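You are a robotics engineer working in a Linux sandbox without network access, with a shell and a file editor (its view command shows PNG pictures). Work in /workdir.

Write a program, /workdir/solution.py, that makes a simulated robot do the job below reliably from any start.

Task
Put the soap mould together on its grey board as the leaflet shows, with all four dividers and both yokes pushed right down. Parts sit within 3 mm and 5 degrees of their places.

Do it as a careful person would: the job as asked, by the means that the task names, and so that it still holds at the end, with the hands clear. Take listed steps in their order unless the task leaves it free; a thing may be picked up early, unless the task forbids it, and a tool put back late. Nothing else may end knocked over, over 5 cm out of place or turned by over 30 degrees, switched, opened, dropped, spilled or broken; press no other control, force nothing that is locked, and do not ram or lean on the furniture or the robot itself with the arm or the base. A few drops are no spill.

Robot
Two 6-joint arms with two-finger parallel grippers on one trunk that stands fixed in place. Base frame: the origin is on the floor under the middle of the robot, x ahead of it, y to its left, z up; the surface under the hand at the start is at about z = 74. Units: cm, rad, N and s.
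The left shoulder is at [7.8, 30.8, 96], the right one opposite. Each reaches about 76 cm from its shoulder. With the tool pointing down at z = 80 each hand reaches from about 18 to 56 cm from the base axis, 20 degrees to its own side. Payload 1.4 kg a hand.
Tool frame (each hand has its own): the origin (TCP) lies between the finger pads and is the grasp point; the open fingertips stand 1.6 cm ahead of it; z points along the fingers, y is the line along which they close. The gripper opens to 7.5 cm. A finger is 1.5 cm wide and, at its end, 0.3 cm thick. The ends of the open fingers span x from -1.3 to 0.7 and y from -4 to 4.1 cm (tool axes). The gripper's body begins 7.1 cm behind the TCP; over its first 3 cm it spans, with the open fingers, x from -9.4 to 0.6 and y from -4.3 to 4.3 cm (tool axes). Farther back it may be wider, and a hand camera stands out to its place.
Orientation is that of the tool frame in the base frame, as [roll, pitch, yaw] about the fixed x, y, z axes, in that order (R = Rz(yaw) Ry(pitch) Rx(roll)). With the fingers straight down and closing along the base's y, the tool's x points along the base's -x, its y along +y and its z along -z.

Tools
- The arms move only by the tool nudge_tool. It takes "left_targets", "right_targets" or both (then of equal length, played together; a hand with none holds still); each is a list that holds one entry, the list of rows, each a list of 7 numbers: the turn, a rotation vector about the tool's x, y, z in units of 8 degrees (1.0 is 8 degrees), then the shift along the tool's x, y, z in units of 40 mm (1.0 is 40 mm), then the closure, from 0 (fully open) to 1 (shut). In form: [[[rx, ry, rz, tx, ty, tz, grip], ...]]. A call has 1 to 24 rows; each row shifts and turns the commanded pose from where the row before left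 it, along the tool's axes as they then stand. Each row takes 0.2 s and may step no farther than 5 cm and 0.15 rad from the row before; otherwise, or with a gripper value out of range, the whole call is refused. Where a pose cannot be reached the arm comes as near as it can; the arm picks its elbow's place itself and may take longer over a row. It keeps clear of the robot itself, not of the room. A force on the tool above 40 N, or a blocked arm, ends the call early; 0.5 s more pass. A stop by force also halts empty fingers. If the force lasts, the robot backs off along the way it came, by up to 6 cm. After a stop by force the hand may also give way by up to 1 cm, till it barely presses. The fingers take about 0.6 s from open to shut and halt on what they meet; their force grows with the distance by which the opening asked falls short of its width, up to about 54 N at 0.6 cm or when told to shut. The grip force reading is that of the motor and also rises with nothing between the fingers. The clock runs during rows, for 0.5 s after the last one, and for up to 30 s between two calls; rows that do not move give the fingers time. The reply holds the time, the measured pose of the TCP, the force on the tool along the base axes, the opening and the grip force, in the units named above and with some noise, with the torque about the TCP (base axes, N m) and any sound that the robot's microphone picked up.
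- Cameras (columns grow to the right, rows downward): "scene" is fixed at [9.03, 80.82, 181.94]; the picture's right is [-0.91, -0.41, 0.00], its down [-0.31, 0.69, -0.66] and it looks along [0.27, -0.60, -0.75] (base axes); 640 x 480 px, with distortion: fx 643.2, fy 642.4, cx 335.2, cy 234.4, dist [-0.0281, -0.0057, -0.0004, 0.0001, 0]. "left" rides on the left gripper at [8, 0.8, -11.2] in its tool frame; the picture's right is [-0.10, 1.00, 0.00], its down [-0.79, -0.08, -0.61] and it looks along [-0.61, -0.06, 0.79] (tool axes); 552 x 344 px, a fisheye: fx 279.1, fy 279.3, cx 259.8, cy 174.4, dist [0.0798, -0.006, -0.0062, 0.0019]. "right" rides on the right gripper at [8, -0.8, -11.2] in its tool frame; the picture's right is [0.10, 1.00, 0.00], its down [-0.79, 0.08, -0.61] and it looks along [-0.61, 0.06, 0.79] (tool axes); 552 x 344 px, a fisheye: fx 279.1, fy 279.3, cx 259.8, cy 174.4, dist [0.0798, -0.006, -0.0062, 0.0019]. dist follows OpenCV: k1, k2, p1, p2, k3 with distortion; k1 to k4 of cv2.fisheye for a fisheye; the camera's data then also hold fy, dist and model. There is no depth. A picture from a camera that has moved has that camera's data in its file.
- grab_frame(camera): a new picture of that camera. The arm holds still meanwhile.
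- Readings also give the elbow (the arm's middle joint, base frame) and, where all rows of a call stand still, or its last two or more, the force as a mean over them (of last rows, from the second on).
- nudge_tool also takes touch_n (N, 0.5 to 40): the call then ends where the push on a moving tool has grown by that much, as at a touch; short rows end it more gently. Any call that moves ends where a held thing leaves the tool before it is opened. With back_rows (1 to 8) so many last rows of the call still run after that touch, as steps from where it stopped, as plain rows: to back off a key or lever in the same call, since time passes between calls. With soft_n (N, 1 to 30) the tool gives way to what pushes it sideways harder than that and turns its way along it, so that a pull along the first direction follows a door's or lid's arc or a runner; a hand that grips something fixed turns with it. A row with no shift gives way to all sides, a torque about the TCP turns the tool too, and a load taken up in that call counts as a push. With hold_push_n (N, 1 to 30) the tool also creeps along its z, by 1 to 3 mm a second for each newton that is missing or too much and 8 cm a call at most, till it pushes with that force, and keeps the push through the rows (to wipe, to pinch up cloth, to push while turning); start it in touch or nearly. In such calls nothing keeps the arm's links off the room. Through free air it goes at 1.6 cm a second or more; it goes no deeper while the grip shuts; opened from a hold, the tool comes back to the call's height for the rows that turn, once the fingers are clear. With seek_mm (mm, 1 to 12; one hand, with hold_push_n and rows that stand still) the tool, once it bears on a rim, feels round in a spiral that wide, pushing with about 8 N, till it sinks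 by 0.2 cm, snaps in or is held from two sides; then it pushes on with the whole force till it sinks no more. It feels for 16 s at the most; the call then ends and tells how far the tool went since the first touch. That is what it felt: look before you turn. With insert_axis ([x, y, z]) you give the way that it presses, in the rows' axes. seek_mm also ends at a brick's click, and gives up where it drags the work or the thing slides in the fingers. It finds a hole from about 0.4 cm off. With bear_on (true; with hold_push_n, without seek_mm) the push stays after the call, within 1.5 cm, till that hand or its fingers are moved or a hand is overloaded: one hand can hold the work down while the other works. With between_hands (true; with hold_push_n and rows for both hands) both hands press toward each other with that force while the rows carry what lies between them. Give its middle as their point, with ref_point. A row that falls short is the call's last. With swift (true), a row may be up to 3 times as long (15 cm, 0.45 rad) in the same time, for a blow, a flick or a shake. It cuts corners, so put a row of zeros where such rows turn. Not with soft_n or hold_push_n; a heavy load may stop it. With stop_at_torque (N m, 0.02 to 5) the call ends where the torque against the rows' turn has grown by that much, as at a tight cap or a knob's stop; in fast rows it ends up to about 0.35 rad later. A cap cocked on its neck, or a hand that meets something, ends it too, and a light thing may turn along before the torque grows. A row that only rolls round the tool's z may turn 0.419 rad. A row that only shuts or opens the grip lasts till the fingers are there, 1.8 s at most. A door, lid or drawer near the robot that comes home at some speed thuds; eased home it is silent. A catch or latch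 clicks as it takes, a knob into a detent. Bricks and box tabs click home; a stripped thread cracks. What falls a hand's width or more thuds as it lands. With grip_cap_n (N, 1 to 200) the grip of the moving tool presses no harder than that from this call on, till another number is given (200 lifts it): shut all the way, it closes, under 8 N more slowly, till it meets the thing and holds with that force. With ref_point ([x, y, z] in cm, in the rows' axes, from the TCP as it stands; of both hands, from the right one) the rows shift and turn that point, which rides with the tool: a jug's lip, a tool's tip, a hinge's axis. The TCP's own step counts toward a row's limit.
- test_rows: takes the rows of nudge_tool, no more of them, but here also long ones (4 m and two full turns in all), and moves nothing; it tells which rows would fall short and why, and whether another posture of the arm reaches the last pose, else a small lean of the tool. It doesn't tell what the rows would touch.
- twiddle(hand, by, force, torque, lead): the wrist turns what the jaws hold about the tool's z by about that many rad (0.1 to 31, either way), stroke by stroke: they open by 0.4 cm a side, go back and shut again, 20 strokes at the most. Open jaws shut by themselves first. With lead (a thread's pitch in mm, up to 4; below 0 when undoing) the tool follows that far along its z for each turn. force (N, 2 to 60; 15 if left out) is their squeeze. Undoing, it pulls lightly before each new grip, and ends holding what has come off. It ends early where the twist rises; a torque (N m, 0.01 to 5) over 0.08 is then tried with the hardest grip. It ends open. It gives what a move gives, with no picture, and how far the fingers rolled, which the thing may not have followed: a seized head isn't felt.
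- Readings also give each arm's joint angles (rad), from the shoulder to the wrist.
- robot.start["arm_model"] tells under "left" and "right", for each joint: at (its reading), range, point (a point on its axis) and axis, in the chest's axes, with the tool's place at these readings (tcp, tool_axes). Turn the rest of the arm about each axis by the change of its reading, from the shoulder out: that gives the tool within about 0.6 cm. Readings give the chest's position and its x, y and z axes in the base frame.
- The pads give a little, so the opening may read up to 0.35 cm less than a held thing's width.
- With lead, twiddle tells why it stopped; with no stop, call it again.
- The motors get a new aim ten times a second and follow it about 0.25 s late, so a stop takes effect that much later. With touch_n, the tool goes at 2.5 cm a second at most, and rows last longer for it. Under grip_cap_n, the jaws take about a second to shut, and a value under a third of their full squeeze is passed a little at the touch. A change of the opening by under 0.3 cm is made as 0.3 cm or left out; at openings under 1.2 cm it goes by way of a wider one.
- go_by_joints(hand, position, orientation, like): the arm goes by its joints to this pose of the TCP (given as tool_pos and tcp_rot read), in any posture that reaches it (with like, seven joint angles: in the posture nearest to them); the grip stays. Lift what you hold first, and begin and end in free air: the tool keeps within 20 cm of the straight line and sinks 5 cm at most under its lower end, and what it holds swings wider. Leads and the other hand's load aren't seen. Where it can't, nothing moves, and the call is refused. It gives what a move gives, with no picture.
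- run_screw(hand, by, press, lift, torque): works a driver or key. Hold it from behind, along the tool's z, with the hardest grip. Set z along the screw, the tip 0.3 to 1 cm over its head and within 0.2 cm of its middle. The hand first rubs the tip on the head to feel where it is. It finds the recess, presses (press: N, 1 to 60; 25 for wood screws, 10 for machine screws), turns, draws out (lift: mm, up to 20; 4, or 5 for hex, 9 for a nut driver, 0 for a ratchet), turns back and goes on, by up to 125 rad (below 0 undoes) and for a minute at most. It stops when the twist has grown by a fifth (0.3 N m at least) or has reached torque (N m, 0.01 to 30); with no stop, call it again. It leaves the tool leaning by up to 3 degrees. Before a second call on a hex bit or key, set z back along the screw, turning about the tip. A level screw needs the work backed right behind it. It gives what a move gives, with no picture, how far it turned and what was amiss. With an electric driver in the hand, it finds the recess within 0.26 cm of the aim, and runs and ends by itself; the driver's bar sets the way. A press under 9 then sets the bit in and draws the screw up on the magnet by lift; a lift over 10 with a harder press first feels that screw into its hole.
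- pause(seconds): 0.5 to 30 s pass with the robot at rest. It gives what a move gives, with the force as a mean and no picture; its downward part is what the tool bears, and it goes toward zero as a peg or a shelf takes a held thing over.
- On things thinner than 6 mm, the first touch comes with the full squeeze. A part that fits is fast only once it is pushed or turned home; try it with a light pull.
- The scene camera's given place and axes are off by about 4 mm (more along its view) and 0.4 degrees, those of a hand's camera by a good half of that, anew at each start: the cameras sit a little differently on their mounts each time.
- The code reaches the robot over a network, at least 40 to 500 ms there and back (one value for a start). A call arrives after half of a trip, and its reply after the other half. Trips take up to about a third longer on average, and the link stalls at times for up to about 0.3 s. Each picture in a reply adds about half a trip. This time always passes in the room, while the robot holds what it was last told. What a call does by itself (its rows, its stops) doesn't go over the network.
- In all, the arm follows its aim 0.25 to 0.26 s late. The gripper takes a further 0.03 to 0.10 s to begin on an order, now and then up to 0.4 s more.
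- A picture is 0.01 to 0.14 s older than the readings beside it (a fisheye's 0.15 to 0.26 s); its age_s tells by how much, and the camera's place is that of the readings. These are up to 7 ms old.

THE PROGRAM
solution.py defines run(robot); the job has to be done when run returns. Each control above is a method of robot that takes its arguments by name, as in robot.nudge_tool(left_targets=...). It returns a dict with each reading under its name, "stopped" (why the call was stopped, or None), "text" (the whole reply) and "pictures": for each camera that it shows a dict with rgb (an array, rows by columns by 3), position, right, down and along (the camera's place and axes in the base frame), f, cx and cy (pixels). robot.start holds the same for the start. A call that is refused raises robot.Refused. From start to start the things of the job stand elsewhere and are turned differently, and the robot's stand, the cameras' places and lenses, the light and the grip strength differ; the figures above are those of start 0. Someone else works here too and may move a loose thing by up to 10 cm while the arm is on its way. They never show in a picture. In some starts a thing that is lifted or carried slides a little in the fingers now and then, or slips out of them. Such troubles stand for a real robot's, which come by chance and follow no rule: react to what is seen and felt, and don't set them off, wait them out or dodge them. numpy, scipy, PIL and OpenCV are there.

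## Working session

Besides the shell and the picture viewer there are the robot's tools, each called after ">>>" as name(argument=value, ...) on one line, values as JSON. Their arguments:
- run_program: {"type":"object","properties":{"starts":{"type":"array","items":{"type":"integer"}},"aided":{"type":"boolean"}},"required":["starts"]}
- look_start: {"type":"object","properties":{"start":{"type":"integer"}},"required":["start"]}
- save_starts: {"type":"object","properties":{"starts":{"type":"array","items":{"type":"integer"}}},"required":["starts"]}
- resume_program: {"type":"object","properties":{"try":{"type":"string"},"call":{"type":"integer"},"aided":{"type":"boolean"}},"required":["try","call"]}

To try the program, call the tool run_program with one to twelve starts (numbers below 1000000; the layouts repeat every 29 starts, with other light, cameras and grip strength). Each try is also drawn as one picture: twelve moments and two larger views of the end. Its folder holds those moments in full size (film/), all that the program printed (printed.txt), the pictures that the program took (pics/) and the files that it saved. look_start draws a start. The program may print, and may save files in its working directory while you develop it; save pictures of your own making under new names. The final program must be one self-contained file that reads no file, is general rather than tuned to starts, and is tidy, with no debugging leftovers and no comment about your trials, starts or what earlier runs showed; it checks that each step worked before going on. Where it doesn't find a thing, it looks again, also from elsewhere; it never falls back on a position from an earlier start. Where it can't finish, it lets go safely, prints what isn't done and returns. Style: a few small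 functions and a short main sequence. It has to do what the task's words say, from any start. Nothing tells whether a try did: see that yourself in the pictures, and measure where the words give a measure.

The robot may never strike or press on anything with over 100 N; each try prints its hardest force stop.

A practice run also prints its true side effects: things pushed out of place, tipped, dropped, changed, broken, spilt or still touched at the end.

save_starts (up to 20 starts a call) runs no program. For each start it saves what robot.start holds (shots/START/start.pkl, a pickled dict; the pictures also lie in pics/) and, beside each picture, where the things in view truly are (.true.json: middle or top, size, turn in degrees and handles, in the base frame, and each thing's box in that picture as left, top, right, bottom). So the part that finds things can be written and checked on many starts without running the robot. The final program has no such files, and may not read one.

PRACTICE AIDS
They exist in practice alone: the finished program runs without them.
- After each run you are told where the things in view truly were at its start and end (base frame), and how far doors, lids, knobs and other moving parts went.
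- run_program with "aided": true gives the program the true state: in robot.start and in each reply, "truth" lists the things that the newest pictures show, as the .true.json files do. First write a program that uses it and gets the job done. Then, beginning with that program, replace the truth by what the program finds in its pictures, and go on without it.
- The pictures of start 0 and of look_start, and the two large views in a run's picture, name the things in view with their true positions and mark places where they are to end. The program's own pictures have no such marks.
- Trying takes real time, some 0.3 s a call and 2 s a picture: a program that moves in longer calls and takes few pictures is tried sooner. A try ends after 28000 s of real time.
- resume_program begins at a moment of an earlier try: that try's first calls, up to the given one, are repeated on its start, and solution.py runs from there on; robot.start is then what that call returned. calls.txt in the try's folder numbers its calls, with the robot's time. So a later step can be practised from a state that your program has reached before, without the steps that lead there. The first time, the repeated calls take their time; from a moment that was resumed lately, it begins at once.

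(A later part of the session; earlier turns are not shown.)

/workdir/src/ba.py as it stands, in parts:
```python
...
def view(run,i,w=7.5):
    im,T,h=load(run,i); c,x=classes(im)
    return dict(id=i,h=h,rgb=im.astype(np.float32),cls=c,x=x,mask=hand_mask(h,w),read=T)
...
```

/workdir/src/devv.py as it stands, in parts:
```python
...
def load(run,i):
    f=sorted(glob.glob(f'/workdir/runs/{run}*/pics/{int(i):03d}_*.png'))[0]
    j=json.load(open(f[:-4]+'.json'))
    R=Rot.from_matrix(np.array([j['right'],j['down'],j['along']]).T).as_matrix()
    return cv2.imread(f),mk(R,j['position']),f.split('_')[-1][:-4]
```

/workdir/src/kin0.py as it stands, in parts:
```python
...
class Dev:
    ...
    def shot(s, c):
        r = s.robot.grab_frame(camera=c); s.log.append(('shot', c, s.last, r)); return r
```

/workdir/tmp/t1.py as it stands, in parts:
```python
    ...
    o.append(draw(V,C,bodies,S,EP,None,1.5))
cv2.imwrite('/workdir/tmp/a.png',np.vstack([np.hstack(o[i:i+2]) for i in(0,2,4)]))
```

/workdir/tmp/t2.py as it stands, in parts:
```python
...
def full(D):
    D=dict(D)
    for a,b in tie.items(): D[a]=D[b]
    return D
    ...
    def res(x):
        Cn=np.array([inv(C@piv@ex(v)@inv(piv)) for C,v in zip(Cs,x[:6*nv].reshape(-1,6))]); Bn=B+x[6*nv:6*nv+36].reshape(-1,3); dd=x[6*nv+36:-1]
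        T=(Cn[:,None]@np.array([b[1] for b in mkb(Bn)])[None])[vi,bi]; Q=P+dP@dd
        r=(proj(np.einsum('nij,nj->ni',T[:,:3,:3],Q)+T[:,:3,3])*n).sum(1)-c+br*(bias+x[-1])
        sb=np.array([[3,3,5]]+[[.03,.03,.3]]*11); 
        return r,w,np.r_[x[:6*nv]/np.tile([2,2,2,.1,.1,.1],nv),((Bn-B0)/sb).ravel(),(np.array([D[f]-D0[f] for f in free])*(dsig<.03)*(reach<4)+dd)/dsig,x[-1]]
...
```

```bash
mkdir -p /workdir/m && cd /workdir/m && cat > a_geometry.py <<'E'
"""Puts the soap mould together on its board.

The hand cameras find the board and the parts. Every picture also corrects a model of the arm
that took it, so that a held part can be set over its place to a fraction of a millimetre.
Lengths are in cm. World axes are the board's: x along it, y away from the robot, z up from the table.
"""
from itertools import product

import cv2
import numpy as np
from scipy import ndimage
from scipy.linalg import block_diag
from scipy.spatial.transform import Rotation

inv = np.linalg.inv
DEG = np.pi / 180
X, Y, Z = 0, 1, 2


class Trouble(Exception):
    """A step did not work out."""


# ---------------------------------------------------------------- poses (all may be stacked)

def shift(*xyz):
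    T = np.tile(np.eye(4), np.broadcast(*xyz).shape + (1, 1))
    T[..., X, 3], T[..., Y, 3], T[..., Z, 3] = xyz
    return T


def about(axis, angle):
    T = np.tile(np.eye(4), np.shape(angle) + (1, 1))
    i, j = (axis + 1) % 3, (axis + 2) % 3
    T[..., i, i] = T[..., j, j] = np.cos(angle)
    T[..., j, i], T[..., i, j] = np.sin(angle), -np.sin(angle)
    return T


def twist(v):
    """The pose with shift v[:3] and rotation vector v[3:]."""
    T = shift(v[..., 0], v[..., 1], v[..., 2])
    T[..., :3, :3] = Rotation.from_rotvec(v[..., 3:]).as_matrix()
    return T


def untwist(T):
    return np.concatenate([T[..., :3, 3], Rotation.from_matrix(T[..., :3, :3]).as_rotvec()], -1)


def flat(x, y, yaw, z=0.):
    return shift(x, y, z) @ about(Z, yaw)


def heading(T):
    return np.arctan2(T[..., Y, X], T[..., X, X])


def put(T, points):
    return points @ np.swapaxes(T[..., :3, :3], -1, -2) + T[..., None, :3, 3]


def length(v):
    return np.linalg.norm(v, axis=-1)


# ---------------------------------------------------------------- the arm, from its shoulder
# Joints: swing, shoulder, elbow, wrist pitch, wrist roll, tool turn.

SHOULDERS = {'right': (6, -30, 0), 'left': (6, 30, 0)}
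UPPER_ARM, FOREARM, WRIST = 26.4, np.hypot(24.5, 6), 7.4
ELBOW_BEND = np.arctan2(6, 24.5)
DOWN = about(Y, np.pi)
FLANGE = DOWN @ shift(4.4, 0, 16.63)
LOWEST = np.array([-2.4, -1.4, .35, -1.5, -1.45, -2.02])
HIGHEST = np.array([2.4, 1.9, 2.9, 1.5, 1.45, 2.02])


def wrist_pose(q):
    upper, fore, pitch = q[..., 1], q[..., 1] + q[..., 2] - ELBOW_BEND, q[..., 1:4].sum(-1) - np.pi
    out = 2 + UPPER_ARM * np.sin(upper) + FOREARM * np.sin(fore) - WRIST * np.sin(pitch)
    up = UPPER_ARM * np.cos(upper) + FOREARM * np.cos(fore) - WRIST * np.cos(pitch)
    return about(Z, q[..., 0]) @ shift(out, 0, up) @ about(Y, pitch)


def forward(q):
    return wrist_pose(q) @ about(X, q[..., 4]) @ about(Z, q[..., 5]) @ FLANGE


def backward(T):
    """The joint angles for a tool pose; NaN where it is too far away."""
    T = T @ inv(FLANGE)
    swing = np.arctan2(T[..., Y, 3], T[..., X, 3])
    M = about(Z, -swing) @ T
    pitch = np.arctan2(M[..., X, Z], M[..., Z, Z])
    out, up = M[..., X, 3] - 2 + WRIST * np.sin(pitch), M[..., Z, 3] + WRIST * np.cos(pitch)
    cosine = (out**2 + up**2 - UPPER_ARM**2 - FOREARM**2) / (2 * UPPER_ARM * FOREARM)
    bend = np.arccos(np.where(abs(cosine) <= 1, cosine, np.nan))
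    upper = np.arctan2(out, up) - np.arctan2(FOREARM * np.sin(bend), UPPER_ARM + FOREARM * np.cos(bend))
    elbow = bend + ELBOW_BEND
    roll, turn = -np.arcsin(np.clip(M[..., Y, Z], -1, 1)), np.arctan2(M[..., Y, X], M[..., Y, Y])
    return np.stack([swing, upper, elbow, pitch - upper - elbow + np.pi, roll, turn], -1)


def slack(q):
    """How far the nearest joint is from the end of its range (below zero: out of reach)."""
    return np.nan_to_num(np.minimum(q - LOWEST, HIGHEST - q).min(-1), nan=-1)


# A finger in slices: (z, lowest x, thickness); it reaches to x = 0.6 throughout.
FINGER = np.array([(1.6, -.7, .38), (0, -1.8, .66), (-1, -2.5, .86), (-3, -4, 1.68),
                   (-5, -6.2, 2.55), (-6, -9.4, 2.7), (-7.5, -9.4, 2.7)])
WIDE = 7.5


# ---------------------------------------------------------------- the things

TABLE, GREY, WHITE, WOOD, RED, BLUE, BROWN = range(7)


class Shape:
    """A solid made of boxes (x0, x1, y0, y1, z0, z1), each mirrored along x. Grooves face +y."""

    def __init__(self, name, colour, *boxes):
        self.name, self.colour = name, colour
        boxes = [b for x0, x1, *rest in boxes
                 for b in ([(-x1, x1, *rest)] if x0 == 0 else [(x0, x1, *rest), (-x1, -x0, *rest)])]
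        self.boxes = np.array(boxes, float).reshape(-1, 3, 2)
        self.bounds = np.stack([self.boxes[..., 0].min(0), self.boxes[..., 1].max(0)], -1)
        self.half_length, self.half_width, self.height = self.bounds[:, 1]
        self.points, self.tangents = self.edges()

    def edges(self, step=.25):
        """Points along all edges, and the way each edge runs."""
        cuts = [np.unique(self.boxes[:, axis]) for axis in range(3)]
        cells = np.stack(np.meshgrid(*[(c[1:] + c[:-1]) / 2 for c in cuts], indexing='ij'), -1)[..., None, :]
        solid = np.pad(((cells > self.boxes[..., 0]) & (cells < self.boxes[..., 1])).all(-1).any(-1), 1)
        points, axes = [], []
        for a, b, c in (X, Y, Z), (Y, X, Z), (Z, X, Y):
            s = np.moveaxis(solid, a, 0)[1:-1]
            for i, j, k in np.argwhere(s[:, 1:, 1:] ^ s[:, :-1, 1:] ^ s[:, 1:, :-1] ^ s[:, :-1, :-1]):
                count = max(1, int((cuts[a][i + 1] - cuts[a][i]) / step))
                run = np.zeros((count, 3))
                run[:, a] = np.linspace(cuts[a][i], cuts[a][i + 1], 2 * count + 1)[1::2]
                run[:, b], run[:, c] = cuts[b][j], cuts[c][k]
                points.append(run)
                axes += [a] * count
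        return np.vstack(points), np.eye(3)[axes]


BOARD = Shape('board', GREY, (0, 15.14, -8.98, 8.98, 0, 1.4),
              (0, 9.97, 7.74, 8.98, 1.4, 2.55), (0, 9.97, -8.98, -7.74, 1.4, 2.55),
              (14.12, 15.14, 5.83, 8.98, 1.4, 2.55), (14.12, 15.14, -8.98, -5.83, 1.4, 2.55))
PLATE = Shape('plate', WHITE, (0, 8.98, -5.98, 5.98, 1.4, 2.18))
SIDE = Shape('side', WOOD, (0, 8.98, -.78, .78, 0, 5.49), (0, 11.32, -.78, .18, 0, 5.49),
             (10.57, 11.32, -.78, .78, 0, 5.49), (11.32, 13.99, -.78, .78, 0, 4.49), (13.09, 13.99, -.78, .78, 0, 5.49))
END = Shape('end', WOOD, (0, 6.535, -.675, .285, 0, 5.49), (.288, 6.535, -.675, .675, 0, 5.49))
LONG = Shape('long divider', WHITE, (0, 9.38, -.19, .19, 0, 2.21),
             (.28, 4.22, -.19, .19, 0, 4.49), (4.78, 9.38, -.19, .19, 0, 4.49))
CROSS = Shape('cross divider', BLUE, (0, 5.94, -.19, .19, 2.28, 4.49), (.275, 5.94, -.19, .19, 0, 4.49))
YOKE = Shape('yoke', RED, (0, 9.19, -.775, .775, 1.21, 2.98), (0, 5.96, -.775, .775, 0, 2.98),
             (7.75, 9.19, -.775, .775, 0, 2.98))

# Where the parts belong, in the leaflet's order.
SEATS = {SIDE: [flat(0, 6.875, np.pi, 1.4), flat(0, -6.875, 0, 1.4)],
         END: [flat(9.775, 0, 90 * DEG, 1.4), flat(-9.775, 0, -90 * DEG, 1.4)],
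         LONG: [flat(0, 0, 0, 2.2)],
         CROSS: [flat(x, 0, 90 * DEG, 2.2) for x in (0, -4.5, 4.5)],
         YOKE: [flat(x, 0, 90 * DEG, 4.7) for x in (-12.2, 12.2)]}
GROOVED = SIDE, END
RACK_FLOOR = .6


E
cat > b_vision.py <<'E'
# ---------------------------------------------------------------- pictures

# Each colour as (log red/green, log blue/green, log brightness) beside the gripper's grey, and its spread.
HUES = np.array([[-.3, -.17, .75], [-.03, .05, .2], [0, -.03, 1.25], [.28, -.65, .7],
                 [.55, -.2, .1], [-1, .5, .4], [.4, -.38, 0]], np.float32)
SPREADS = np.array([[.1, .09, .45], [.07, .07, .35], [.07, .08, .35], [.1, .2, .5],
                    [.15, .12, .5], [.35, .2, .6], [.1, .12, .5]], np.float32)


def camera_pose(shot):
    T = shift(*shot['position'])
    T[:3, :3] = Rotation.from_matrix(np.column_stack([shot['right'], shot['down'], shot['along']])).as_matrix()
    return T


def sample(image, uv):
    """The image's values at these pixels (rows by columns by 2), zero outside."""
    uv = uv.astype(np.float32)
    return cv2.remap(image, uv[..., 0], uv[..., 1], cv2.INTER_LINEAR)


class Picture:
    """A hand camera's picture, with its colours told apart and the hand masked out."""

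    def __init__(self, shot, mount, opening):
        self.rgb = shot['rgb'].astype(np.float32)
        self.focus, self.centre = np.array([shot['f'], shot['fy']]), np.array([shot['cx'], shot['cy']])
        self.bulge = [*shot['dist'][::-1], 1]
        smooth = cv2.GaussianBlur(self.rgb, (0, 0), .6) + 2
        r, g, b = np.moveaxis(np.log(smooth / np.median(smooth[305:335, 200:330], (0, 1))), -1, 0)
        self.tone = np.stack([r - g, b - g, g], -1)
        odds = np.array([np.exp(-.5 * (((self.tone - h) / s)**2).sum(-1)) for h, s in zip(HUES, SPREADS)])
        self.clear = self.beside_hand(inv(mount), opening)
        self.colours = odds / (odds.sum(0) + 1e-3) * self.clear
        self.pose = None

    def pixels(self, points):
        aside = np.hypot(points[..., X], points[..., Y]) + 1e-9
        angle = np.minimum(np.arctan2(aside, points[..., Z]), 1.4)
        return points[..., :2] * (angle * np.polyval(self.bulge, angle**2) / aside)[..., None] * self.focus + self.centre

    def rays(self, uv):
        xy = (uv - self.centre) / self.focus
        angle = radius = length(xy)[..., None] + 1e-9
        for _ in range(6):
            angle = radius / np.polyval(self.bulge, angle**2)
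        return np.concatenate([xy * np.sin(angle) / radius, np.cos(angle)], -1)

    def beside_hand(self, tool, opening):
        solids = [list(product((-9.4, .6), np.linspace(-5, 5, 5), (-5.7, -11)))]
        for side, i in product((-1, 1), range(len(FINGER) - 1)):
            solids.append([(x, side * (opening / 2 + y), z)
                           for z, x0, thick in FINGER[i:i + 2] for x in (x0, .6) for y in (0, thick)])
        clear = np.pad(np.ones(np.array(self.rgb.shape[:2]) - 2, np.uint8), 1)
        for corners in solids:
            cv2.fillConvexPoly(clear, cv2.convexHull(self.pixels(put(tool, np.array(corners))).astype(np.int32)), 0)
        return (ndimage.distance_transform_edt(clear) > 6).astype(np.float32)

    def at(self, image, points):
        """The values of one of this picture's layers where it shows these world points."""
        return sample(image, self.pixels(put(inv(self.pose), points)))


def cast(rays, scene):
    """For each ray from the camera: the distance to what it hits, that thing's index and a number for the face."""
    depth, thing, face = np.full(len(rays), 1e3), np.full(len(rays), -1), np.zeros(len(rays), int)
    for index, (shape, pose) in enumerate(scene):
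        eye, ways = inv(pose)[:3, 3], rays @ pose[:3, :3] + 1e-12
        a, b = (shape.bounds[:, 0] - eye) / ways, (shape.bounds[:, 1] - eye) / ways
        near = np.flatnonzero(np.minimum(a, b).max(1) < np.maximum(a, b).min(1))
        for box in shape.boxes:
            a, b = (box[:, 0] - eye) / ways[near], (box[:, 1] - eye) / ways[near]
            enter, axis = np.minimum(a, b).max(1), np.minimum(a, b).argmax(1)
            hit = (enter > 0) & (enter < np.maximum(a, b).min(1)) & (enter < depth[near])
            i, enter, axis = near[hit], enter[hit], axis[hit]
            depth[i], thing[i] = enter, index
            face[i] = 10000 * index + axis + 3 * np.round(50 * (eye[axis] + enter * ways[i, axis]))
    return depth, thing, face


class Edges:
    """The edge points of a scene (shapes, posed in camera axes) that a picture should show."""

    def __init__(self, picture, scene, wanted):
        owner = np.concatenate([np.full(len(scene[i][0].points), i) for i in wanted])
        own = np.vstack([scene[i][0].points for i in wanted])
        spots = np.vstack([put(scene[i][1], scene[i][0].points) for i in wanted])
        ways = np.vstack([scene[i][0].tangents @ scene[i][1][:3, :3].T for i in wanted])
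        uv = picture.pixels(spots)
        along = picture.pixels(spots + .01 * ways) - uv
        normal = along[:, ::-1] * [1, -1] / (length(along)[:, None] + 1e-9)
        keep = np.flatnonzero((sample(picture.clear, uv[None])[0] > .99) & (length(spots) < 60))
        keep = keep[cast(spots[keep] / length(spots[keep])[:, None], scene)[0] > length(spots[keep]) - .03]
        beside = uv[keep, None] + normal[keep, None] * np.array([-2.2, -.15, .15, 2.2])[:, None]
        _, thing, face = cast(picture.rays(beside).reshape(-1, 3), scene)
        face, colour = face.reshape(-1, 4), np.array([s.colour for s, _ in scene] + [TABLE])[thing].reshape(-1, 4)
        self.crisp, self.outline = [(v[:, 0] == v[:, 1]) & (v[:, 1] != v[:, 2]) & (v[:, 2] == v[:, 3])
                                    for v in (face, colour)]
        self.owner, self.points, self.uv, self.normal = owner[keep], own[keep], uv[keep], normal[keep]
        self.sides = colour[:, 1:3]
        self.weight = np.minimum(1, length(along[keep]) * 8)

    def find(self, picture, reach):
        """How far along its normal each point's edge really lies, and the weight of that finding."""
        if not len(self.uv):
            return np.zeros(0), np.zeros(0)
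        step = .5 if reach > 3 else .25
        pad, row = int(2 / step), np.arange(len(self.uv))
        ticks = np.arange(-reach - 2, reach + 2.01, step)
        lines = self.uv[:, None] + self.normal[:, None] * ticks[:, None]
        colours = np.array([sample(layer, lines) for layer in picture.colours])
        lead = colours[self.sides[:, 0], row] - colours[self.sides[:, 1], row]
        change, ticks = lead[:, :-2 * pad] - lead[:, 2 * pad:], ticks[pad:-pad]
        nearness = np.exp(-.5 * (ticks / reach)**2) * (sample(picture.clear, lines)[:, pad:-pad] > .5)
        if reach > 3:
            best = (change * nearness).argmax(1)
            return ticks[best], self.weight * self.outline * ((change * nearness)[row, best] > .5)
        along = self.normal[:, None, ::-1] * [1, -1]
        shade = sum(sample(picture.rgb, lines + k * along) for k in (-1, 0, 1)) / 3
        slope = length(shade[:, pad + 3:3 - pad] - shade[:, pad - 3:-3 - pad])
        best = (slope * nearness).argmax(1)
        peak = slope[row, best]
        crest = np.maximum(slope - .6 * peak[:, None], 0) * (abs(ticks - ticks[best, None]) < 1.6)
        found = (self.crisp & (peak > 9) & (abs(ticks[best]) < reach)
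                 & ((self.sides[:, 0] == self.sides[:, 1]) | (change[row, best] > .2)))
        return crest @ ticks / (crest.sum(1) + 1e-9), self.weight * found * np.minimum(1, peak / 30)**2


E
python3 - <<'E'
import pickle,numpy as np
exec(open('/workdir/m/a_geometry.py').read()); exec(open('/workdir/m/b_vision.py').read())
np.set_printoptions(precision=3,suppress=True,linewidth=170)
for s in range(0,29,5):
    st=pickle.load(open(f'/workdir/shots/{s}/start.pkl','rb'))
    for h in SHOULDERS:
        T=shift(*st[h+'_tool_pos']); T[:3,:3]=Rotation.from_euler('xyz',st[h+'_tcp_rot']).as_matrix()
        q=backward(shift(*-np.add(SHOULDERS[h],[0,0,96]))@T)
        print(h,untwist(inv(T)@camera_pose(st['pictures'][h])),q-np.array(st[h+'_joint angles'])[[0,1,3,4,5,6]], abs(shift(*np.add(SHOULDERS[h],[0,0,96]))@forward(q)-T).max())
E
```

```text
right [  7.875  -0.758 -11.139  -0.533  -0.485   1.415] [ 0.001  0.     0.    -0.    -1.556 -0.595] 1.1102230246251565e-16
left [  7.999   0.746 -11.082  -0.495  -0.548   1.601] [ 0.813  0.     0.     0.    -1.571  0.001] 7.105427357601002e-15
right [  7.98   -0.827 -11.121  -0.532  -0.486   1.416] [-0.    -0.    -0.003  0.001 -1.548 -0.453] 7.105427357601002e-15
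left [  7.975   0.845 -11.083  -0.496  -0.55    1.603] [ 0.778  0.    -0.001  0.    -1.57   0.001] 7.105427357601002e-15
right [  7.975  -0.816 -11.13   -0.533  -0.483   1.414] [-0.001 -0.001  0.001 -0.001 -1.549 -0.929] 1.4210854715202004e-14
left [  7.913   0.83  -11.12   -0.495  -0.547   1.601] [-1.183  0.     0.    -0.    -1.57  -0.   ] 1.4210854715202004e-14
right [  7.866  -0.823 -11.157  -0.534  -0.483   1.417] [-0.001 -0.001  0.001 -0.002 -1.547 -0.174] 3.552713678800501e-15
left [  8.033   0.785 -11.077  -0.497  -0.547   1.605] [ 0.487 -0.001 -0.001 -0.001 -1.571 -0.001] 2.220446049250313e-16
right [  7.897  -0.856 -11.134  -0.533  -0.484   1.416] [-0.    -0.     0.002 -0.001 -1.547 -0.485] 7.105427357601002e-15
left [  7.992   0.851 -11.137  -0.499  -0.548   1.602] [-1.541 -0.001  0.    -0.001 -1.571  0.001] 4.440892098500626e-15
right [  7.996  -0.777 -11.14   -0.532  -0.484   1.415] [ 0.    -0.001  0.001 -0.001 -1.547 -0.693] 1.4210854715202004e-14
left [  7.932   0.859 -11.08   -0.495  -0.548   1.6  ] [-1.232  0.002 -0.003  0.001 -1.569  0.001] 7.105427357601002e-15
```

```bash
cd /workdir; python3 - <<'E'
import pickle,numpy as np
exec(open('/workdir/m/a_geometry.py').read()); exec(open('/workdir/m/b_vision.py').read())
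np.set_printoptions(precision=3,suppress=True,linewidth=170)
def tp(st,h):
    T=shift(*st[h+'_tool_pos']); T[:3,:3]=Rotation.from_euler('xyz',st[h+'_tcp_rot']).as_matrix(); return T
st=pickle.load(open(f'/workdir/shots/11/start.pkl','rb'))
for h in SHOULDERS: print(h,untwist(inv(tp(st,h))@camera_pose(st['pictures'][h])))
for run in '006','007':
  try: L=pickle.load(open(f'runs/{run}_start11/log.pkl','rb'))
  except Exception as e: print(e); continue
  for k,h,a,r in L:
    if k=='shot' and h!='scene': print(h,untwist(inv(tp(a,h))@camera_pose(r['pictures'][h])), a['chest position'])
E
tail -5 runs/009_start11/calls.txt; cat src/ex3.py | head -40
```

```text
right [  7.999  -0.726 -11.118  -0.535  -0.485   1.414]
left [  7.922   0.711 -11.098  -0.496  -0.548   1.601]
right [  7.965  -0.711 -11.133  -0.535  -0.483   1.412] [-0.01, -0.01, 95.98]
right [  7.931  -0.724 -11.111  -0.534  -0.484   1.414] [-0.01, -0.01, 95.98]
right [  7.949  -0.702 -11.141  -0.535  -0.484   1.414] [-0.01, -0.01, 95.98]
right [  7.901  -0.729 -11.135  -0.532  -0.485   1.414] [-0.01, -0.01, 95.98]
right [  7.975  -0.701 -11.154  -0.534  -0.485   1.414] [-0.01, -0.01, 95.98]
right [  7.954  -0.788 -11.114  -0.534  -0.485   1.417] [-0.01, -0.01, 95.98]
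right [  7.891  -0.763 -11.088  -0.534  -0.482   1.413] [-0.01, -0.01, 95.98]
right [  7.936  -0.69  -11.069  -0.534  -0.486   1.413] [-0.01, -0.01, 95.98]
right [  7.997  -0.762 -11.119  -0.536  -0.484   1.415] [-0.01, -0.01, 95.98]
right [  8.011  -0.678 -11.165  -0.535  -0.485   1.415] [-0.01, -0.01, 95.98]
right [  8.022  -0.666 -11.141  -0.537  -0.483   1.415] [-0.01, -0.01, 95.98]
right [  8.02   -0.709 -11.172  -0.536  -0.483   1.415] [-0.01, -0.01, 95.98]
right [  7.981  -0.698 -11.188  -0.536  -0.483   1.414] [-0.01, -0.01, 95.98]
right [  7.989  -0.711 -11.133  -0.535  -0.485   1.414] [-0.01, -0.01, 95.98]
right [  7.987  -0.731 -11.147  -0.533  -0.484   1.414] [-0.01, -0.01, 95.98]
right [  8.055  -0.768 -11.183  -0.536  -0.48    1.415] [-0.01, -0.01, 95.98]
right [  7.916  -0.734 -11.139  -0.532  -0.484   1.413] [-0.02, 0.02, 95.98]
right [  7.984  -0.708 -11.154  -0.535  -0.481   1.414] [-0.01, -0.01, 95.98]
right [  7.893  -0.723 -11.156  -0.534  -0.483   1.415] [-0.01, -0.01, 95.98]
right [  7.992  -0.703 -11.135  -0.534  -0.485   1.414] [-0.01, -0.01, 95.98]
right [  7.959  -0.747 -11.111  -0.535  -0.484   1.413] [-0.01, -0.01, 95.98]
left [  7.896   0.703 -11.083  -0.497  -0.546   1.602] [-0.01, -0.01, 95.98]
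left [  7.879   0.818 -11.095  -0.496  -0.546   1.602] [-0.01, -0.01, 95.98]
left [  7.941   0.749 -11.08   -0.497  -0.548   1.601] [-0.01, -0.01, 95.98]
left [  7.939   0.796 -11.061  -0.497  -0.546   1.601] [-0.01, -0.01, 95.98]
left [  8.124   0.752 -11.138  -0.495  -0.549   1.6  ] [-0.01, -0.01, 95.98]
left [  7.927   0.77  -11.08   -0.497  -0.545   1.599] [-0.01, -0.01, 95.98]
left [  7.918   0.825 -11.102  -0.497  -0.547   1.602] [-0.01, -0.01, 95.98]
left [  7.918   0.804 -11.112  -0.498  -0.546   1.6  ] [-0.01, -0.01, 95.98]
right [  7.954  -0.713 -11.121  -0.534  -0.484   1.414] [-0.01, -0.01, 95.98]
right [  7.968  -0.729 -11.11   -0.534  -0.484   1.414] [-0.01, -0.01, 95.98]
left [  8.045   0.702 -11.14   -0.498  -0.547   1.601] [-0.01, -0.01, 95.98]
right [  8.02   -0.739 -11.227  -0.536  -0.482   1.415] [-0.01, -0.01, 95.98]
left [  8.051   0.693 -11.128  -0.498  -0.546   1.601] [-0.01, -0.01, 95.98]
right [  8.01   -0.699 -11.221  -0.535  -0.484   1.415] [-0.01, -0.01, 95.98]
left [  8.041   0.693 -11.131  -0.498  -0.546   1.601] [-0.01, -0.01, 95.98]
right [  8.011  -0.712 -11.222  -0.535  -0.483   1.415] [-0.01, -0.01, 95.98]
left [  8.041   0.715 -11.13   -0.497  -0.548   1.601] [-0.01, -0.01, 95.98]
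right [  8.016  -0.736 -11.208  -0.537  -0.482   1.415] [-0.01, -0.01, 95.98]
left [  8.051   0.715 -11.126  -0.497  -0.548   1.601] [-0.01, -0.01, 95.98]
right [  8.018  -0.7   -11.212  -0.535  -0.484   1.415] [-0.01, -0.01, 95.98]
left [  8.028   0.725 -11.124  -0.497  -0.547   1.601] [-0.01, -0.01, 95.98]
right [  8.002  -0.693 -11.225  -0.536  -0.484   1.415] [-0.01, -0.01, 95.98]
left [  8.028   0.715 -11.124  -0.498  -0.547   1.601] [-0.01, -0.01, 95.98]
right [  7.999  -0.681 -11.218  -0.535  -0.485   1.415] [-0.01, -0.01, 95.98]
right [  7.97   -0.749 -11.125  -0.534  -0.483   1.415] [-0.01, -0.01, 95.98]
right [  7.979  -0.749 -11.12   -0.534  -0.483   1.414] [-0.01, -0.01, 95.98]
right [  7.999  -0.767 -11.106  -0.536  -0.483   1.414] [-0.01, -0.01, 95.98]
152 204.1 s nudge_tool
153 206.2 s nudge_tool
154 207.0 s nudge_tool
155 207.9 s nudge_tool
156 208.0 s test_rows
def run(robot):
    d = Dev(robot); h = 'right'; out = {}
    d.go('left', [30, 30, 100], down(0, 5))
    p, R = np.array([42, -3, 84.]), down(60, 10)
    d.go(h, p, R); q0 = ik(h, p, R)
    def play(qs, **kw):
        P = [d.cmd[h]] + [fk(h, q) for q in qs]
        r = robot.nudge_tool(**{h+'_targets': [rows(P, d.g[h])]}, **kw); d.cmd[h] = P[-1]
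        m = pose(r, h)
        return np.r_[np.degrees(qs[-1]-q0), np.degrees(ik(h, *m)-q0), m[0]-p, r[h+'_ft_force'], r[h+'_torque'], r['t']]
    out['zero'] = [play([q0]) for i in range(8)]
    sg = np.array([1, -1, 1, -1, 1, 1])
    out['ramp'] = [play([q0+np.radians(s)*sg]) for s in np.r_[np.arange(1, 41)*.06, 2.4-np.arange(1, 51)*.06]]
    qu = ik(h, p+[0, 0, 2], R)
    out['rep'] = [play([qu, qu, qu, (qu+q0)/2, q0]) for i in range(8)]
    out['rep2'] = [play([q0+np.radians(2.5)*sg]*3+[q0]) for i in range(8)]
    A = np.radians([.8, 1.6, 1.3, 1.3, 1.3, 1.3])*np.array([1, 1, -1, -1, -1, 1])
    rng = np.random.default_rng(0); out['dith'] = []
    for i in range(8):
        qc = q0+np.radians(rng.normal(0, .5, 6))
        out['dith'].append(play([qc+A*(1-k/12)*(-1)**k for k in range(12) for _ in range(2)][:-1]+[qc]))
    out['dith2'] = []
    for i in range(8):
        qc = q0+np.radians(rng.normal(0, .5, 6))
        out['dith2'].append(play([qc+1.3*A*(1-k/16)*(-1)**k for k in range(16)]+[qc]))
    pickle.dump(out, open('log.pkl', 'wb'))
    d.g[h] = 1
    p, R = np.array([37, -3, 80.]), down(60, 10)
    d.go(h, p, R); q0 = ik(h, p, R)
    for z in np.r_[np.arange(79.5, 75.4, -.5)]:
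        o = play([ik(h, [37, -3, z], R)]); print(z, o[12:15]+p, o[15:21], o[6:12]-o[:6])
    for y in np.r_[np.arange(-3, -5.6, -.5)]:
        o = play([ik(h, [37, y, 76.5], R)]); print(y, o[12:15]+p, o[15:21], o[6:12]-o[:6])
    d.go(h, p, R)
    for tn in (2, 5):
        P = joint_path(h, p, R, p-[0, 0, 5], R, step=.6)
        r = robot.nudge_tool(right_targets=[rows(P, 1)], touch_n=tn); print(r['stopped'], pose(r, h)[0], r[h+'_ft_force'], r['t'], r['text'][:300])
        r = robot.nudge_tool(right_targets=[[[0, 0, 0, 0, 0, 0, 1]]]); print(pose(r, h)[0], r[h+'_ft_force'])
        m = pose(r, h)
        r = robot.nudge_tool(right_targets=[rows(joint_path(h, *m, p, R), 1)]); print(pose(r, h)[0], np.degrees(ik(h, *pose(r, h))-q0))
```

```bash
cd /workdir/m && cat > c_belief.py <<'E'
# ---------------------------------------------------------------- what is known, and how well

def spread(cm, degrees):
    """Standard deviations for a pose: three shifts and three turns."""
    return np.r_[np.broadcast_to(cm, 3), np.broadcast_to(degrees, 3) * DEG]


class Belief:
    """All unknown numbers with their covariance: a Kalman filter's state."""

    def __init__(self):
        self.x, self.P = np.zeros(0), np.zeros((0, 0))

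    def add(self, sigma):
        self.x, self.P = np.r_[self.x, 0 * sigma], block_diag(self.P, np.diag(sigma**2))
        return np.arange(len(self.x) - len(sigma), len(self.x))

    def fade(self, at, sigma, keep=0.):
        self.x[at] *= keep
        self.P[at] *= keep
        self.P[:, at] *= keep
        self.loosen(at, sigma * np.sqrt(1 - keep**2))

    def loosen(self, at, sigma):
        self.P[at, at] += sigma**2


class Thing:
    """A body whose pose the pictures refine. While an arm holds it, that pose is in the tool's axes."""

    def __init__(self, belief, shape, pose, sigma):
        self.belief, self.shape, self.at = belief, shape, belief.add(sigma)
        self.origin, self.holder, self.seat = pose, None, None
        self.shown, self.match = 0, 0.

    def reset(self, pose, sigma, holder=None):
        self.origin, self.holder = pose, holder
        self.belief.fade(self.at, sigma)

    def own_pose(self, x=None):
        return self.origin @ twist((self.belief.x if x is None else x)[..., self.at])

    def pose(self, x=None):
        return self.holder.tool(x=x) @ self.own_pose(x) if self.holder else self.own_pose(x)


STANDING = spread((.5, .5, .02), (.2, .1, 3))
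FIXED = spread(1e-3, 1e-3)


def findings(picture, scene, wanted, reach):
    """Edge points as lines in the picture: owner, own coordinates, line normal, line offset, weight."""
    edges = Edges(picture, scene, wanted)
    offset, weight = edges.find(picture, reach)
    return edges, (edges.owner, edges.points, edges.normal, (edges.normal * edges.uv).sum(1) + offset, weight)


def misses(picture, poses, lines):
    """How many pixels each point lies off its line, and how that changes with the pose matrix of its owner."""
    owner, points, normal, offset, _ = lines
    points = np.c_[points, np.ones(len(points))]
    spots = np.einsum('nij,nj->ni', poses[owner, :3], points)
    across = (picture.pixels(spots + 1e-4 * np.eye(4, 3, -1)[:, None]) * normal).sum(-1)
    return across[0] - offset, (((across[1:] - across[0]).T / 1e-4)[:, :, None] * points[:, None]).reshape(-1, 12)


def adjust(picture, poses_for, x, prior, lines, scale):
    """Robust Gauss-Newton steps that bring the edge points onto their lines. Gives the state and its information."""
    mean, information = prior
    for _ in range(3):
        poses = poses_for(x + 1e-5 * np.eye(len(x) + 1, len(x), -1))
        slopes = (poses[:, 1:, :3] - poses[:, :1, :3]).reshape(len(poses), len(x), 12) / 1e-5
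        miss, gain = misses(picture, poses[:, 0], lines)
        J = np.zeros((len(miss), len(x)))
        for i in np.unique(lines[0]):
            J[lines[0] == i] = gain[lines[0] == i] @ slopes[i].T
        weight = lines[-1] / (1 + (miss / scale)**2)**2 / max(2 * scale, 1)**2
        H = information + J.T @ (J * weight[:, None])
        x = x - np.linalg.solve(H, information @ (x - mean) + J.T @ (weight * miss))
    return x, H


def fit(picture, shapes, poses_for, x, prior, wanted, reach):
    """Fits the state to a picture, from coarse to fine. Also gives, by shape, the edge points due and the share found."""
    for reach in [r for r in (30, 20, 12, 6, 3) if r <= reach] + [2, 2]:
        edges, lines = findings(picture, list(zip(shapes, poses_for(x))), wanted, reach)
        x, H = adjust(picture, poses_for, x, prior, lines, reach / (2.5 if reach > 3 else 4))
    good = (abs(misses(picture, poses_for(x), lines)[0]) < .8) & (lines[-1] > 0)
    due = np.bincount(edges.owner, edges.crisp, len(shapes))
    return x, H, due, np.bincount(edges.owner, good, len(shapes)) / np.maximum(due, 1)


E
cat > d_arm.py <<'E'
# ---------------------------------------------------------------- an arm

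FLEX = spread(.08, .2)
LAG = np.array([.3, .9, .6, .55, .52, .5]) * DEG  # how far friction keeps each moving joint behind its aim
DROOP = np.array([0, .17, 0, 0, 0, 0]) * DEG


class Arm:
    """Moves one arm, and maps its joint readings to where its tool truly is."""

    def __init__(self, robot, name, stand):
        self.robot, self.name, self.stand, self.belief = robot, name, stand, stand.belief
        self.shoulder = shift(*np.add(SHOULDERS[name], robot.start['chest position']))
        self.offsets = self.belief.add(np.full(6, 3 * DEG))
        self.sag = self.belief.add(np.full(2, 1 * DEG))
        self.footing = self.belief.add(spread(1, 1.2))
        self.mounting = self.belief.add(spread(.2, .25))
        self.flex = self.belief.add(FLEX)
        self.read(robot.start)
        self.mount = inv(self.shoulder @ forward(self.q)) @ camera_pose(robot.start['pictures'][name])
        self.aim, self.q_seen, self.gap, self.load = self.q, self.q, WIDE, None

    def root(self, x):
        return self.stand.pose(x) @ self.shoulder @ twist(x[..., self.footing])

    def errors(self, q, x):
        levers = FOREARM * np.sin(q[..., 1] + q[..., 2] - ELBOW_BEND), UPPER_ARM * np.sin(q[..., 1])
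        sag = x[..., self.sag] * np.stack([sum(levers) / 40 - 1, levers[0] / 20 - 1], -1)
        return x[..., self.offsets] + sag @ np.eye(2, 6, 1)

    def tool(self, q=None, x=None):
        q, x = self.q if q is None else q, self.belief.x if x is None else x
        return self.root(x) @ forward(q + self.errors(q, x)) @ twist(x[..., self.flex])

    def camera(self, x):
        return self.tool(x=x) @ self.mount @ twist(x[..., self.mounting])

    def joints(self, tool):
        """The readings at which the tool truly has this pose."""
        x = self.belief.x
        true = backward(inv(self.root(x)) @ tool @ inv(twist(x[self.flex])))
        return true - self.errors(true - self.errors(true, x), x)

    def read(self, reply):
        tool = shift(*reply[self.name + '_tool_pos'])
        tool[:3, :3] = Rotation.from_euler('xyz', reply[self.name + '_tcp_rot']).as_matrix()
        self.q, self.opening = backward(inv(self.shoulder) @ tool), reply[self.name + '_gripper_width']

    def play(self, aims, **options):
        """Commands these joint angles, one a row."""
        for first in range(0, len(aims), 24):
            batch = np.vstack([self.aim, aims[first:first + 24]])
            steps = untwist(inv(forward(batch[:-1])) @ forward(batch[1:]))
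            rows = np.c_[steps[:, 3:] / (8 * DEG), steps[:, :3] / 4, np.full(len(steps), 1 - self.gap / WIDE)]
            reply = self.robot.nudge_tool(**{self.name + '_targets': [rows.tolist()]}, **options)
            self.aim = batch[-1]
            self.read(reply)
            if reply['stopped'] or 'out of reach' in reply['text']:
                self.resume()
                raise Trouble(f'the {self.name} arm was stopped')

    def resume(self):
        """After a stop the commanded pose is unknown; an absolute move to where the tool is makes it known."""
        self.aim, tool = self.q, self.shoulder @ forward(self.q)
        self.read(self.robot.go_by_joints(hand=self.name, position=tool[:3, 3].tolist(),
                                          orientation=Rotation.from_matrix(tool[:3, :3]).as_euler('xyz').tolist()))

    def follow(self, path, pace=3., **options):
        """Runs through these joint readings at this many cm a row, leading each joint by its lag."""
        aims, start = [self.aim], self.q
        for goal in path:
            lead = LAG * np.clip((goal - start) / (.1 * DEG), -1, 1) + DROOP
            aims.append(start + lead)
            aims.extend(stride(start + lead, goal + lead, pace))
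            start = goal
        self.play(np.array(aims[1:]), **options)

    def set_gap(self, gap):
        self.gap = gap
        self.play(self.aim[None])

    def picture(self):
        self.read(self.robot.pause(seconds=.5))
        self.belief.fade(self.flex, FLEX, np.exp(-length(self.q - self.q_seen) / .5))
        self.q_seen = self.q
        return Picture(self.robot.grab_frame(camera=self.name)['pictures'][self.name], self.mount, self.opening)


def stride(start, goal, pace):
    """Joint angles from start (left out) to goal, at most this many cm (or 2 degrees for each cm) apart."""
    fine = forward(np.linspace(start, goal, 9))
    steps = untwist(inv(fine[:-1]) @ fine[1:])
    count = np.ceil(8 * max(length(steps[:, :3]).max(), length(steps[:, 3:]).max() / (2 * DEG), 1e-6) / pace)
    return np.linspace(start, goal, int(count) + 1)[1:]


E
cat > e_search.py <<'E'
# ---------------------------------------------------------------- finding things

CELL = .25
GRID_X, GRID_Y = np.arange(-66, 66, CELL), np.arange(-40, 40, CELL)


def plane(z, xs=GRID_X, ys=GRID_Y):
    return np.stack(np.broadcast_arrays(xs[None], ys[:, None], z), -1)


def patch(yaw, half_length, half_width, cell=CELL, size=16):
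    """A turned rectangle as a soft-edged filter."""
    y, x = np.meshgrid(*[np.arange(-size, size + cell / 2, cell)] * 2, indexing='ij')
    along, across = x * np.cos(yaw) + y * np.sin(yaw), y * np.cos(yaw) - x * np.sin(yaw)
    inside = [np.clip((half - abs(v)) / cell + .5, 0, 1) for half, v in ((half_length, along), (half_width, across))]
    return (inside[0] * inside[1]).astype(np.float32)


def mean_over(image, kernel):
    return cv2.filter2D(image.astype(np.float32), -1, kernel / kernel.sum(), borderType=cv2.BORDER_CONSTANT)


def spot_board(picture):
    """Where this picture, from its present pose, puts the board: a white plate in a grey frame. None if nowhere."""
    xs, ys = [picture.pose[axis, 3] + np.arange(-55, 55, .5) for axis in (X, Y)]
    white, grey, green = [picture.at(picture.colours[c], plane(2., xs, ys)) for c in (WHITE, GREY, TABLE)]
    best = 1.0, None
    for yaw in np.arange(0, 180, 4) * DEG:
        plate, board = patch(yaw, 9, 6, .5), patch(yaw, 15, 9, .5)
        score = mean_over(white - grey - green, plate) + mean_over(grey - white - green, board - plate)
        j, i = np.unravel_index(score.argmax(), score.shape)
        if score[j, i] > best[0] * .6 if best[1] is None else score[j, i] > best[0]:
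            best = score[j, i], flat(xs[i], ys[j], yaw)
    return best[1]


E
cat > f_world.py <<'E'
# ---------------------------------------------------------------- the table as the robot knows it

TABLE_HEIGHT = 74


class World:
    def __init__(self, robot):
        self.belief = Belief()
        self.stand = Thing(self.belief, None, shift(0, 0, -TABLE_HEIGHT), spread((3, 3, .3), (.01, .01, 5)))
        self.arms = [Arm(robot, name, self.stand) for name in SHOULDERS]
        self.board = [Thing(self.belief, shape, np.eye(4), FIXED) for shape in (BOARD, PLATE)]
        self.parts = []

    def learn(self, arm, picture, reach=12, start=None):
        """Corrects the arm's model and the poses of all things in view. Tells whether the picture fitted."""
        things, belief = self.board + self.parts, self.belief
        shapes, wanted = [t.shape for t in things], list(range(len(things)))

        def poses_for(x):
            eye = inv(arm.camera(x))
            return np.array([eye @ t.pose(x) for t in things])

        x, H, due, match = fit(picture, shapes, poses_for, belief.x if start is None else start,
                               (belief.x, inv(belief.P)), wanted, reach)
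        for thing, count, share in zip(things, due, match):
            thing.shown, thing.match = count, share
        fitted = due @ match > max(40, .35 * due.sum())
        if fitted:
            belief.x, belief.P = x, inv(H)
        picture.pose = arm.camera(belief.x)
        return fitted

    def find_board(self, arm, picture, first):
        """Ties an arm to the board by a picture that shows it. The first one sets the world's axes."""
        picture.pose = arm.camera(self.belief.x)
        board = spot_board(picture)
        if board is None:
            return False
        away = board[:3, 3] - self.stand.pose()[:3, 3] if first else np.eye(3)[Y]
        board = board @ about(Z, np.pi * (board[:2, Y] @ away[:2] < 0))
        start, origin = self.belief.x.copy(), self.stand.origin
        if first:
            self.stand.origin = inv(board) @ origin
        else:
            root = arm.root(start)
            start[arm.footing] = untwist(twist(start[arm.footing]) @ inv(root) @ inv(board) @ root)
        if self.learn(arm, picture, 30, start):
            return True
        self.stand.origin = origin
        return False


E
cat > ../tmp/lib.py <<'E'
import glob,pickle,sys,time,json
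for f in sorted(glob.glob('/workdir/m/[a-y]_*.py')): exec(compile(open(f).read(),f,'exec'))
np.set_printoptions(precision=2,suppress=True,linewidth=190)
TRUTH=pickle.load(open('/workdir/tmp/truth.pkl','rb'))
def true_board(s):
    L=[t for t in TRUTH[s%29] if t['name']=='long divider'][0]
    return flat(*L['centre'][:2],L['yaw']*DEG,74)@flat(-6.5,21.4,-90*DEG)
def draw(pic,things,sc=2,poses=None):
    o=cv2.resize(np.clip(255*(pic.rgb[...,::-1]/255.)**.7,0,255).astype(np.uint8),None,fx=sc,fy=sc,interpolation=cv2.INTER_CUBIC)
    scene=[(t.shape,inv(pic.pose)@t.pose()) for t in things] if poses is None else poses
    e=Edges(pic,scene,range(len(scene))); off,w=e.find(pic,2)
    for u,c,ww,f in zip((e.uv+.5)*sc-.5,e.crisp,w,off): cv2.circle(o,tuple(u.round().astype(int)),0,(0,255,0) if ww>0 and abs(f)<.8 else (0,0,255) if c else (255,0,255),-1)
    return o
def mont(ims,cols,f='/workdir/tmp/a.png'):
    ims=list(ims)
    while len(ims)%cols: ims.append(ims[0]*0)
    cv2.imwrite(f,np.vstack([np.hstack(ims[i:i+cols]) for i in range(0,len(ims),cols)]))
E
cat > ../tmp/t4.py <<'E'
exec(open('/workdir/tmp/lib.py').read())
ims=[]
for s in range(29):
    class R: start=pickle.load(open(f'/workdir/shots/{s}/start.pkl','rb'))
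    t=time.time(); w=World(R); a=w.arms[0]; p=Picture(R.start['pictures']['right'],a.mount,7.5)
    ok=w.find_board(a,p,True); e=untwist(w.stand.pose()@true_board(s))
    print(s,ok,e[:3],e[3:]/DEG,[(t.shown,round(t.match,2)) for t in w.board],round(time.time()-t,2))
    ims.append(draw(p,w.board,1))
mont(ims[:16],4)
E
python3 ../tmp/t4.py
```

```text
0 True [ 1.27 -0.3  -0.07] [ 0.   0.  -4.1] [(np.float64(590.0), np.float64(0.69)), (np.float64(214.0), np.float64(0.91))] 0.44
1 True [ 0.12 -0.09 -0.01] [-0.   -0.    2.13] [(np.float64(453.0), np.float64(0.74)), (np.float64(139.0), np.float64(0.65))] 0.39
2 True [ 0.55  0.21 -0.01] [-0.    0.   -2.08] [(np.float64(587.0), np.float64(0.68)), (np.float64(202.0), np.float64(0.9))] 0.39
3 True [-0.32 -0.5   0.  ] [ 0.   -0.    1.17] [(np.float64(615.0), np.float64(0.67)), (np.float64(97.0), np.float64(1.0))] 0.39
4 True [ 0.95  0.37 -0.01] [ 0.    0.   -2.42] [(np.float64(687.0), np.float64(0.75)), (np.float64(208.0), np.float64(0.69))] 0.37
5 True [ 0.12 -0.13 -0.05] [ 0.    0.   -0.06] [(np.float64(624.0), np.float64(0.85)), (np.float64(212.0), np.float64(0.7))] 0.37
6 True [ 1.44  1.76 -0.02] [-0.    0.   -0.09] [(np.float64(361.0), np.float64(0.47)), (np.float64(246.0), np.float64(0.57))] 0.34
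7 True [ 0.99  0.6  -0.01] [-0.    0.   -2.24] [(np.float64(594.0), np.float64(0.79)), (np.float64(227.0), np.float64(0.71))] 0.36
8 True [-0.19 -0.4  -0.  ] [ 0.   -0.    2.65] [(np.float64(517.0), np.float64(0.64)), (np.float64(161.0), np.float64(0.73))] 0.37
9 True [-0.05 -0.82 -0.02] [-0.    0.    2.27] [(np.float64(585.0), np.float64(0.83)), (np.float64(216.0), np.float64(0.64))] 0.36
10 True [ 0.76  0.13 -0.01] [-0.  -0.  -0.2] [(np.float64(707.0), np.float64(0.77)), (np.float64(205.0), np.float64(0.63))] 0.37
11 True [-0.34  2.48  0.02] [-0.   -0.   -3.96] [(np.float64(486.0), np.float64(0.64)), (np.float64(270.0), np.float64(0.83))] 0.38
12 True [ 0.26 -0.79 -0.06] [0.   0.   0.05] [(np.float64(590.0), np.float64(0.72)), (np.float64(223.0), np.float64(0.75))] 0.38
13 True [-0.55 -0.8  -0.02] [-0.   -0.    2.69] [(np.float64(499.0), np.float64(0.82)), (np.float64(202.0), np.float64(0.64))] 0.38
14 True [0.15 0.7  0.01] [-0.   -0.   -1.72] [(np.float64(619.0), np.float64(0.74)), (np.float64(101.0), np.float64(1.0))] 0.4
15 True [1.65 1.65 0.  ] [-0.    0.   -5.35] [(np.float64(610.0), np.float64(0.75)), (np.float64(209.0), np.float64(0.65))] 0.37
16 True [ 0.   -0.58 -0.05] [0.   0.   0.53] [(np.float64(610.0), np.float64(0.77)), (np.float64(178.0), np.float64(0.86))] 0.37
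17 True [-0.39 -0.27  0.02] [-0.   -0.    2.22] [(np.float64(664.0), np.float64(0.72)), (np.float64(166.0), np.float64(0.8))] 0.38
18 True [ 1.02  0.14 -0.04] [ 0.    0.   -2.53] [(np.float64(722.0), np.float64(0.71)), (np.float64(226.0), np.float64(0.67))] 0.38
19 True [ 1.31  1.02 -0.02] [ 0.    0.   -3.12] [(np.float64(489.0), np.float64(0.75)), (np.float64(164.0), np.float64(0.77))] 0.37
20 True [-0.19 -0.71 -0.03] [ 0.   -0.    0.27] [(np.float64(553.0), np.float64(0.67)), (np.float64(217.0), np.float64(0.67))] 0.39
21 True [ 0.67  0.38 -0.03] [ 0.    0.   -3.02] [(np.float64(565.0), np.float64(0.64)), (np.float64(144.0), np.float64(0.82))] 0.39
22 True [-0.25 -0.53 -0.04] [0.   0.   0.26] [(np.float64(715.0), np.float64(0.61)), (np.float64(119.0), np.float64(0.86))] 0.39
23 True [-0.41  0.2   0.01] [ 0.   -0.    1.04] [(np.float64(555.0), np.float64(0.65)), (np.float64(224.0), np.float64(0.68))] 0.37
24 True [ 0.87  0.55 -0.01] [-0.    0.   -0.74] [(np.float64(605.0), np.float64(0.8)), (np.float64(134.0), np.float64(0.76))] 0.36
25 True [-0.53 -0.16 -0.  ] [-0.   -0.    2.36] [(np.float64(600.0), np.float64(0.65)), (np.float64(171.0), np.float64(0.73))] 0.38
26 True [ 0.33 -0.31 -0.05] [ 0.    0.   -0.02] [(np.float64(594.0), np.float64(0.64)), (np.float64(135.0), np.float64(0.89))] 0.39
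27 True [-0.34 -0.98 -0.03] [-0.    0.    2.92] [(np.float64(537.0), np.float64(0.85)), (np.float64(150.0), np.float64(0.65))] 0.35
28 True [ 0.2   0.51 -0.02] [ 0.   -0.   -2.67] [(np.float64(721.0), np.float64(0.64)), (np.float64(232.0), np.float64(0.75))] 0.38
```

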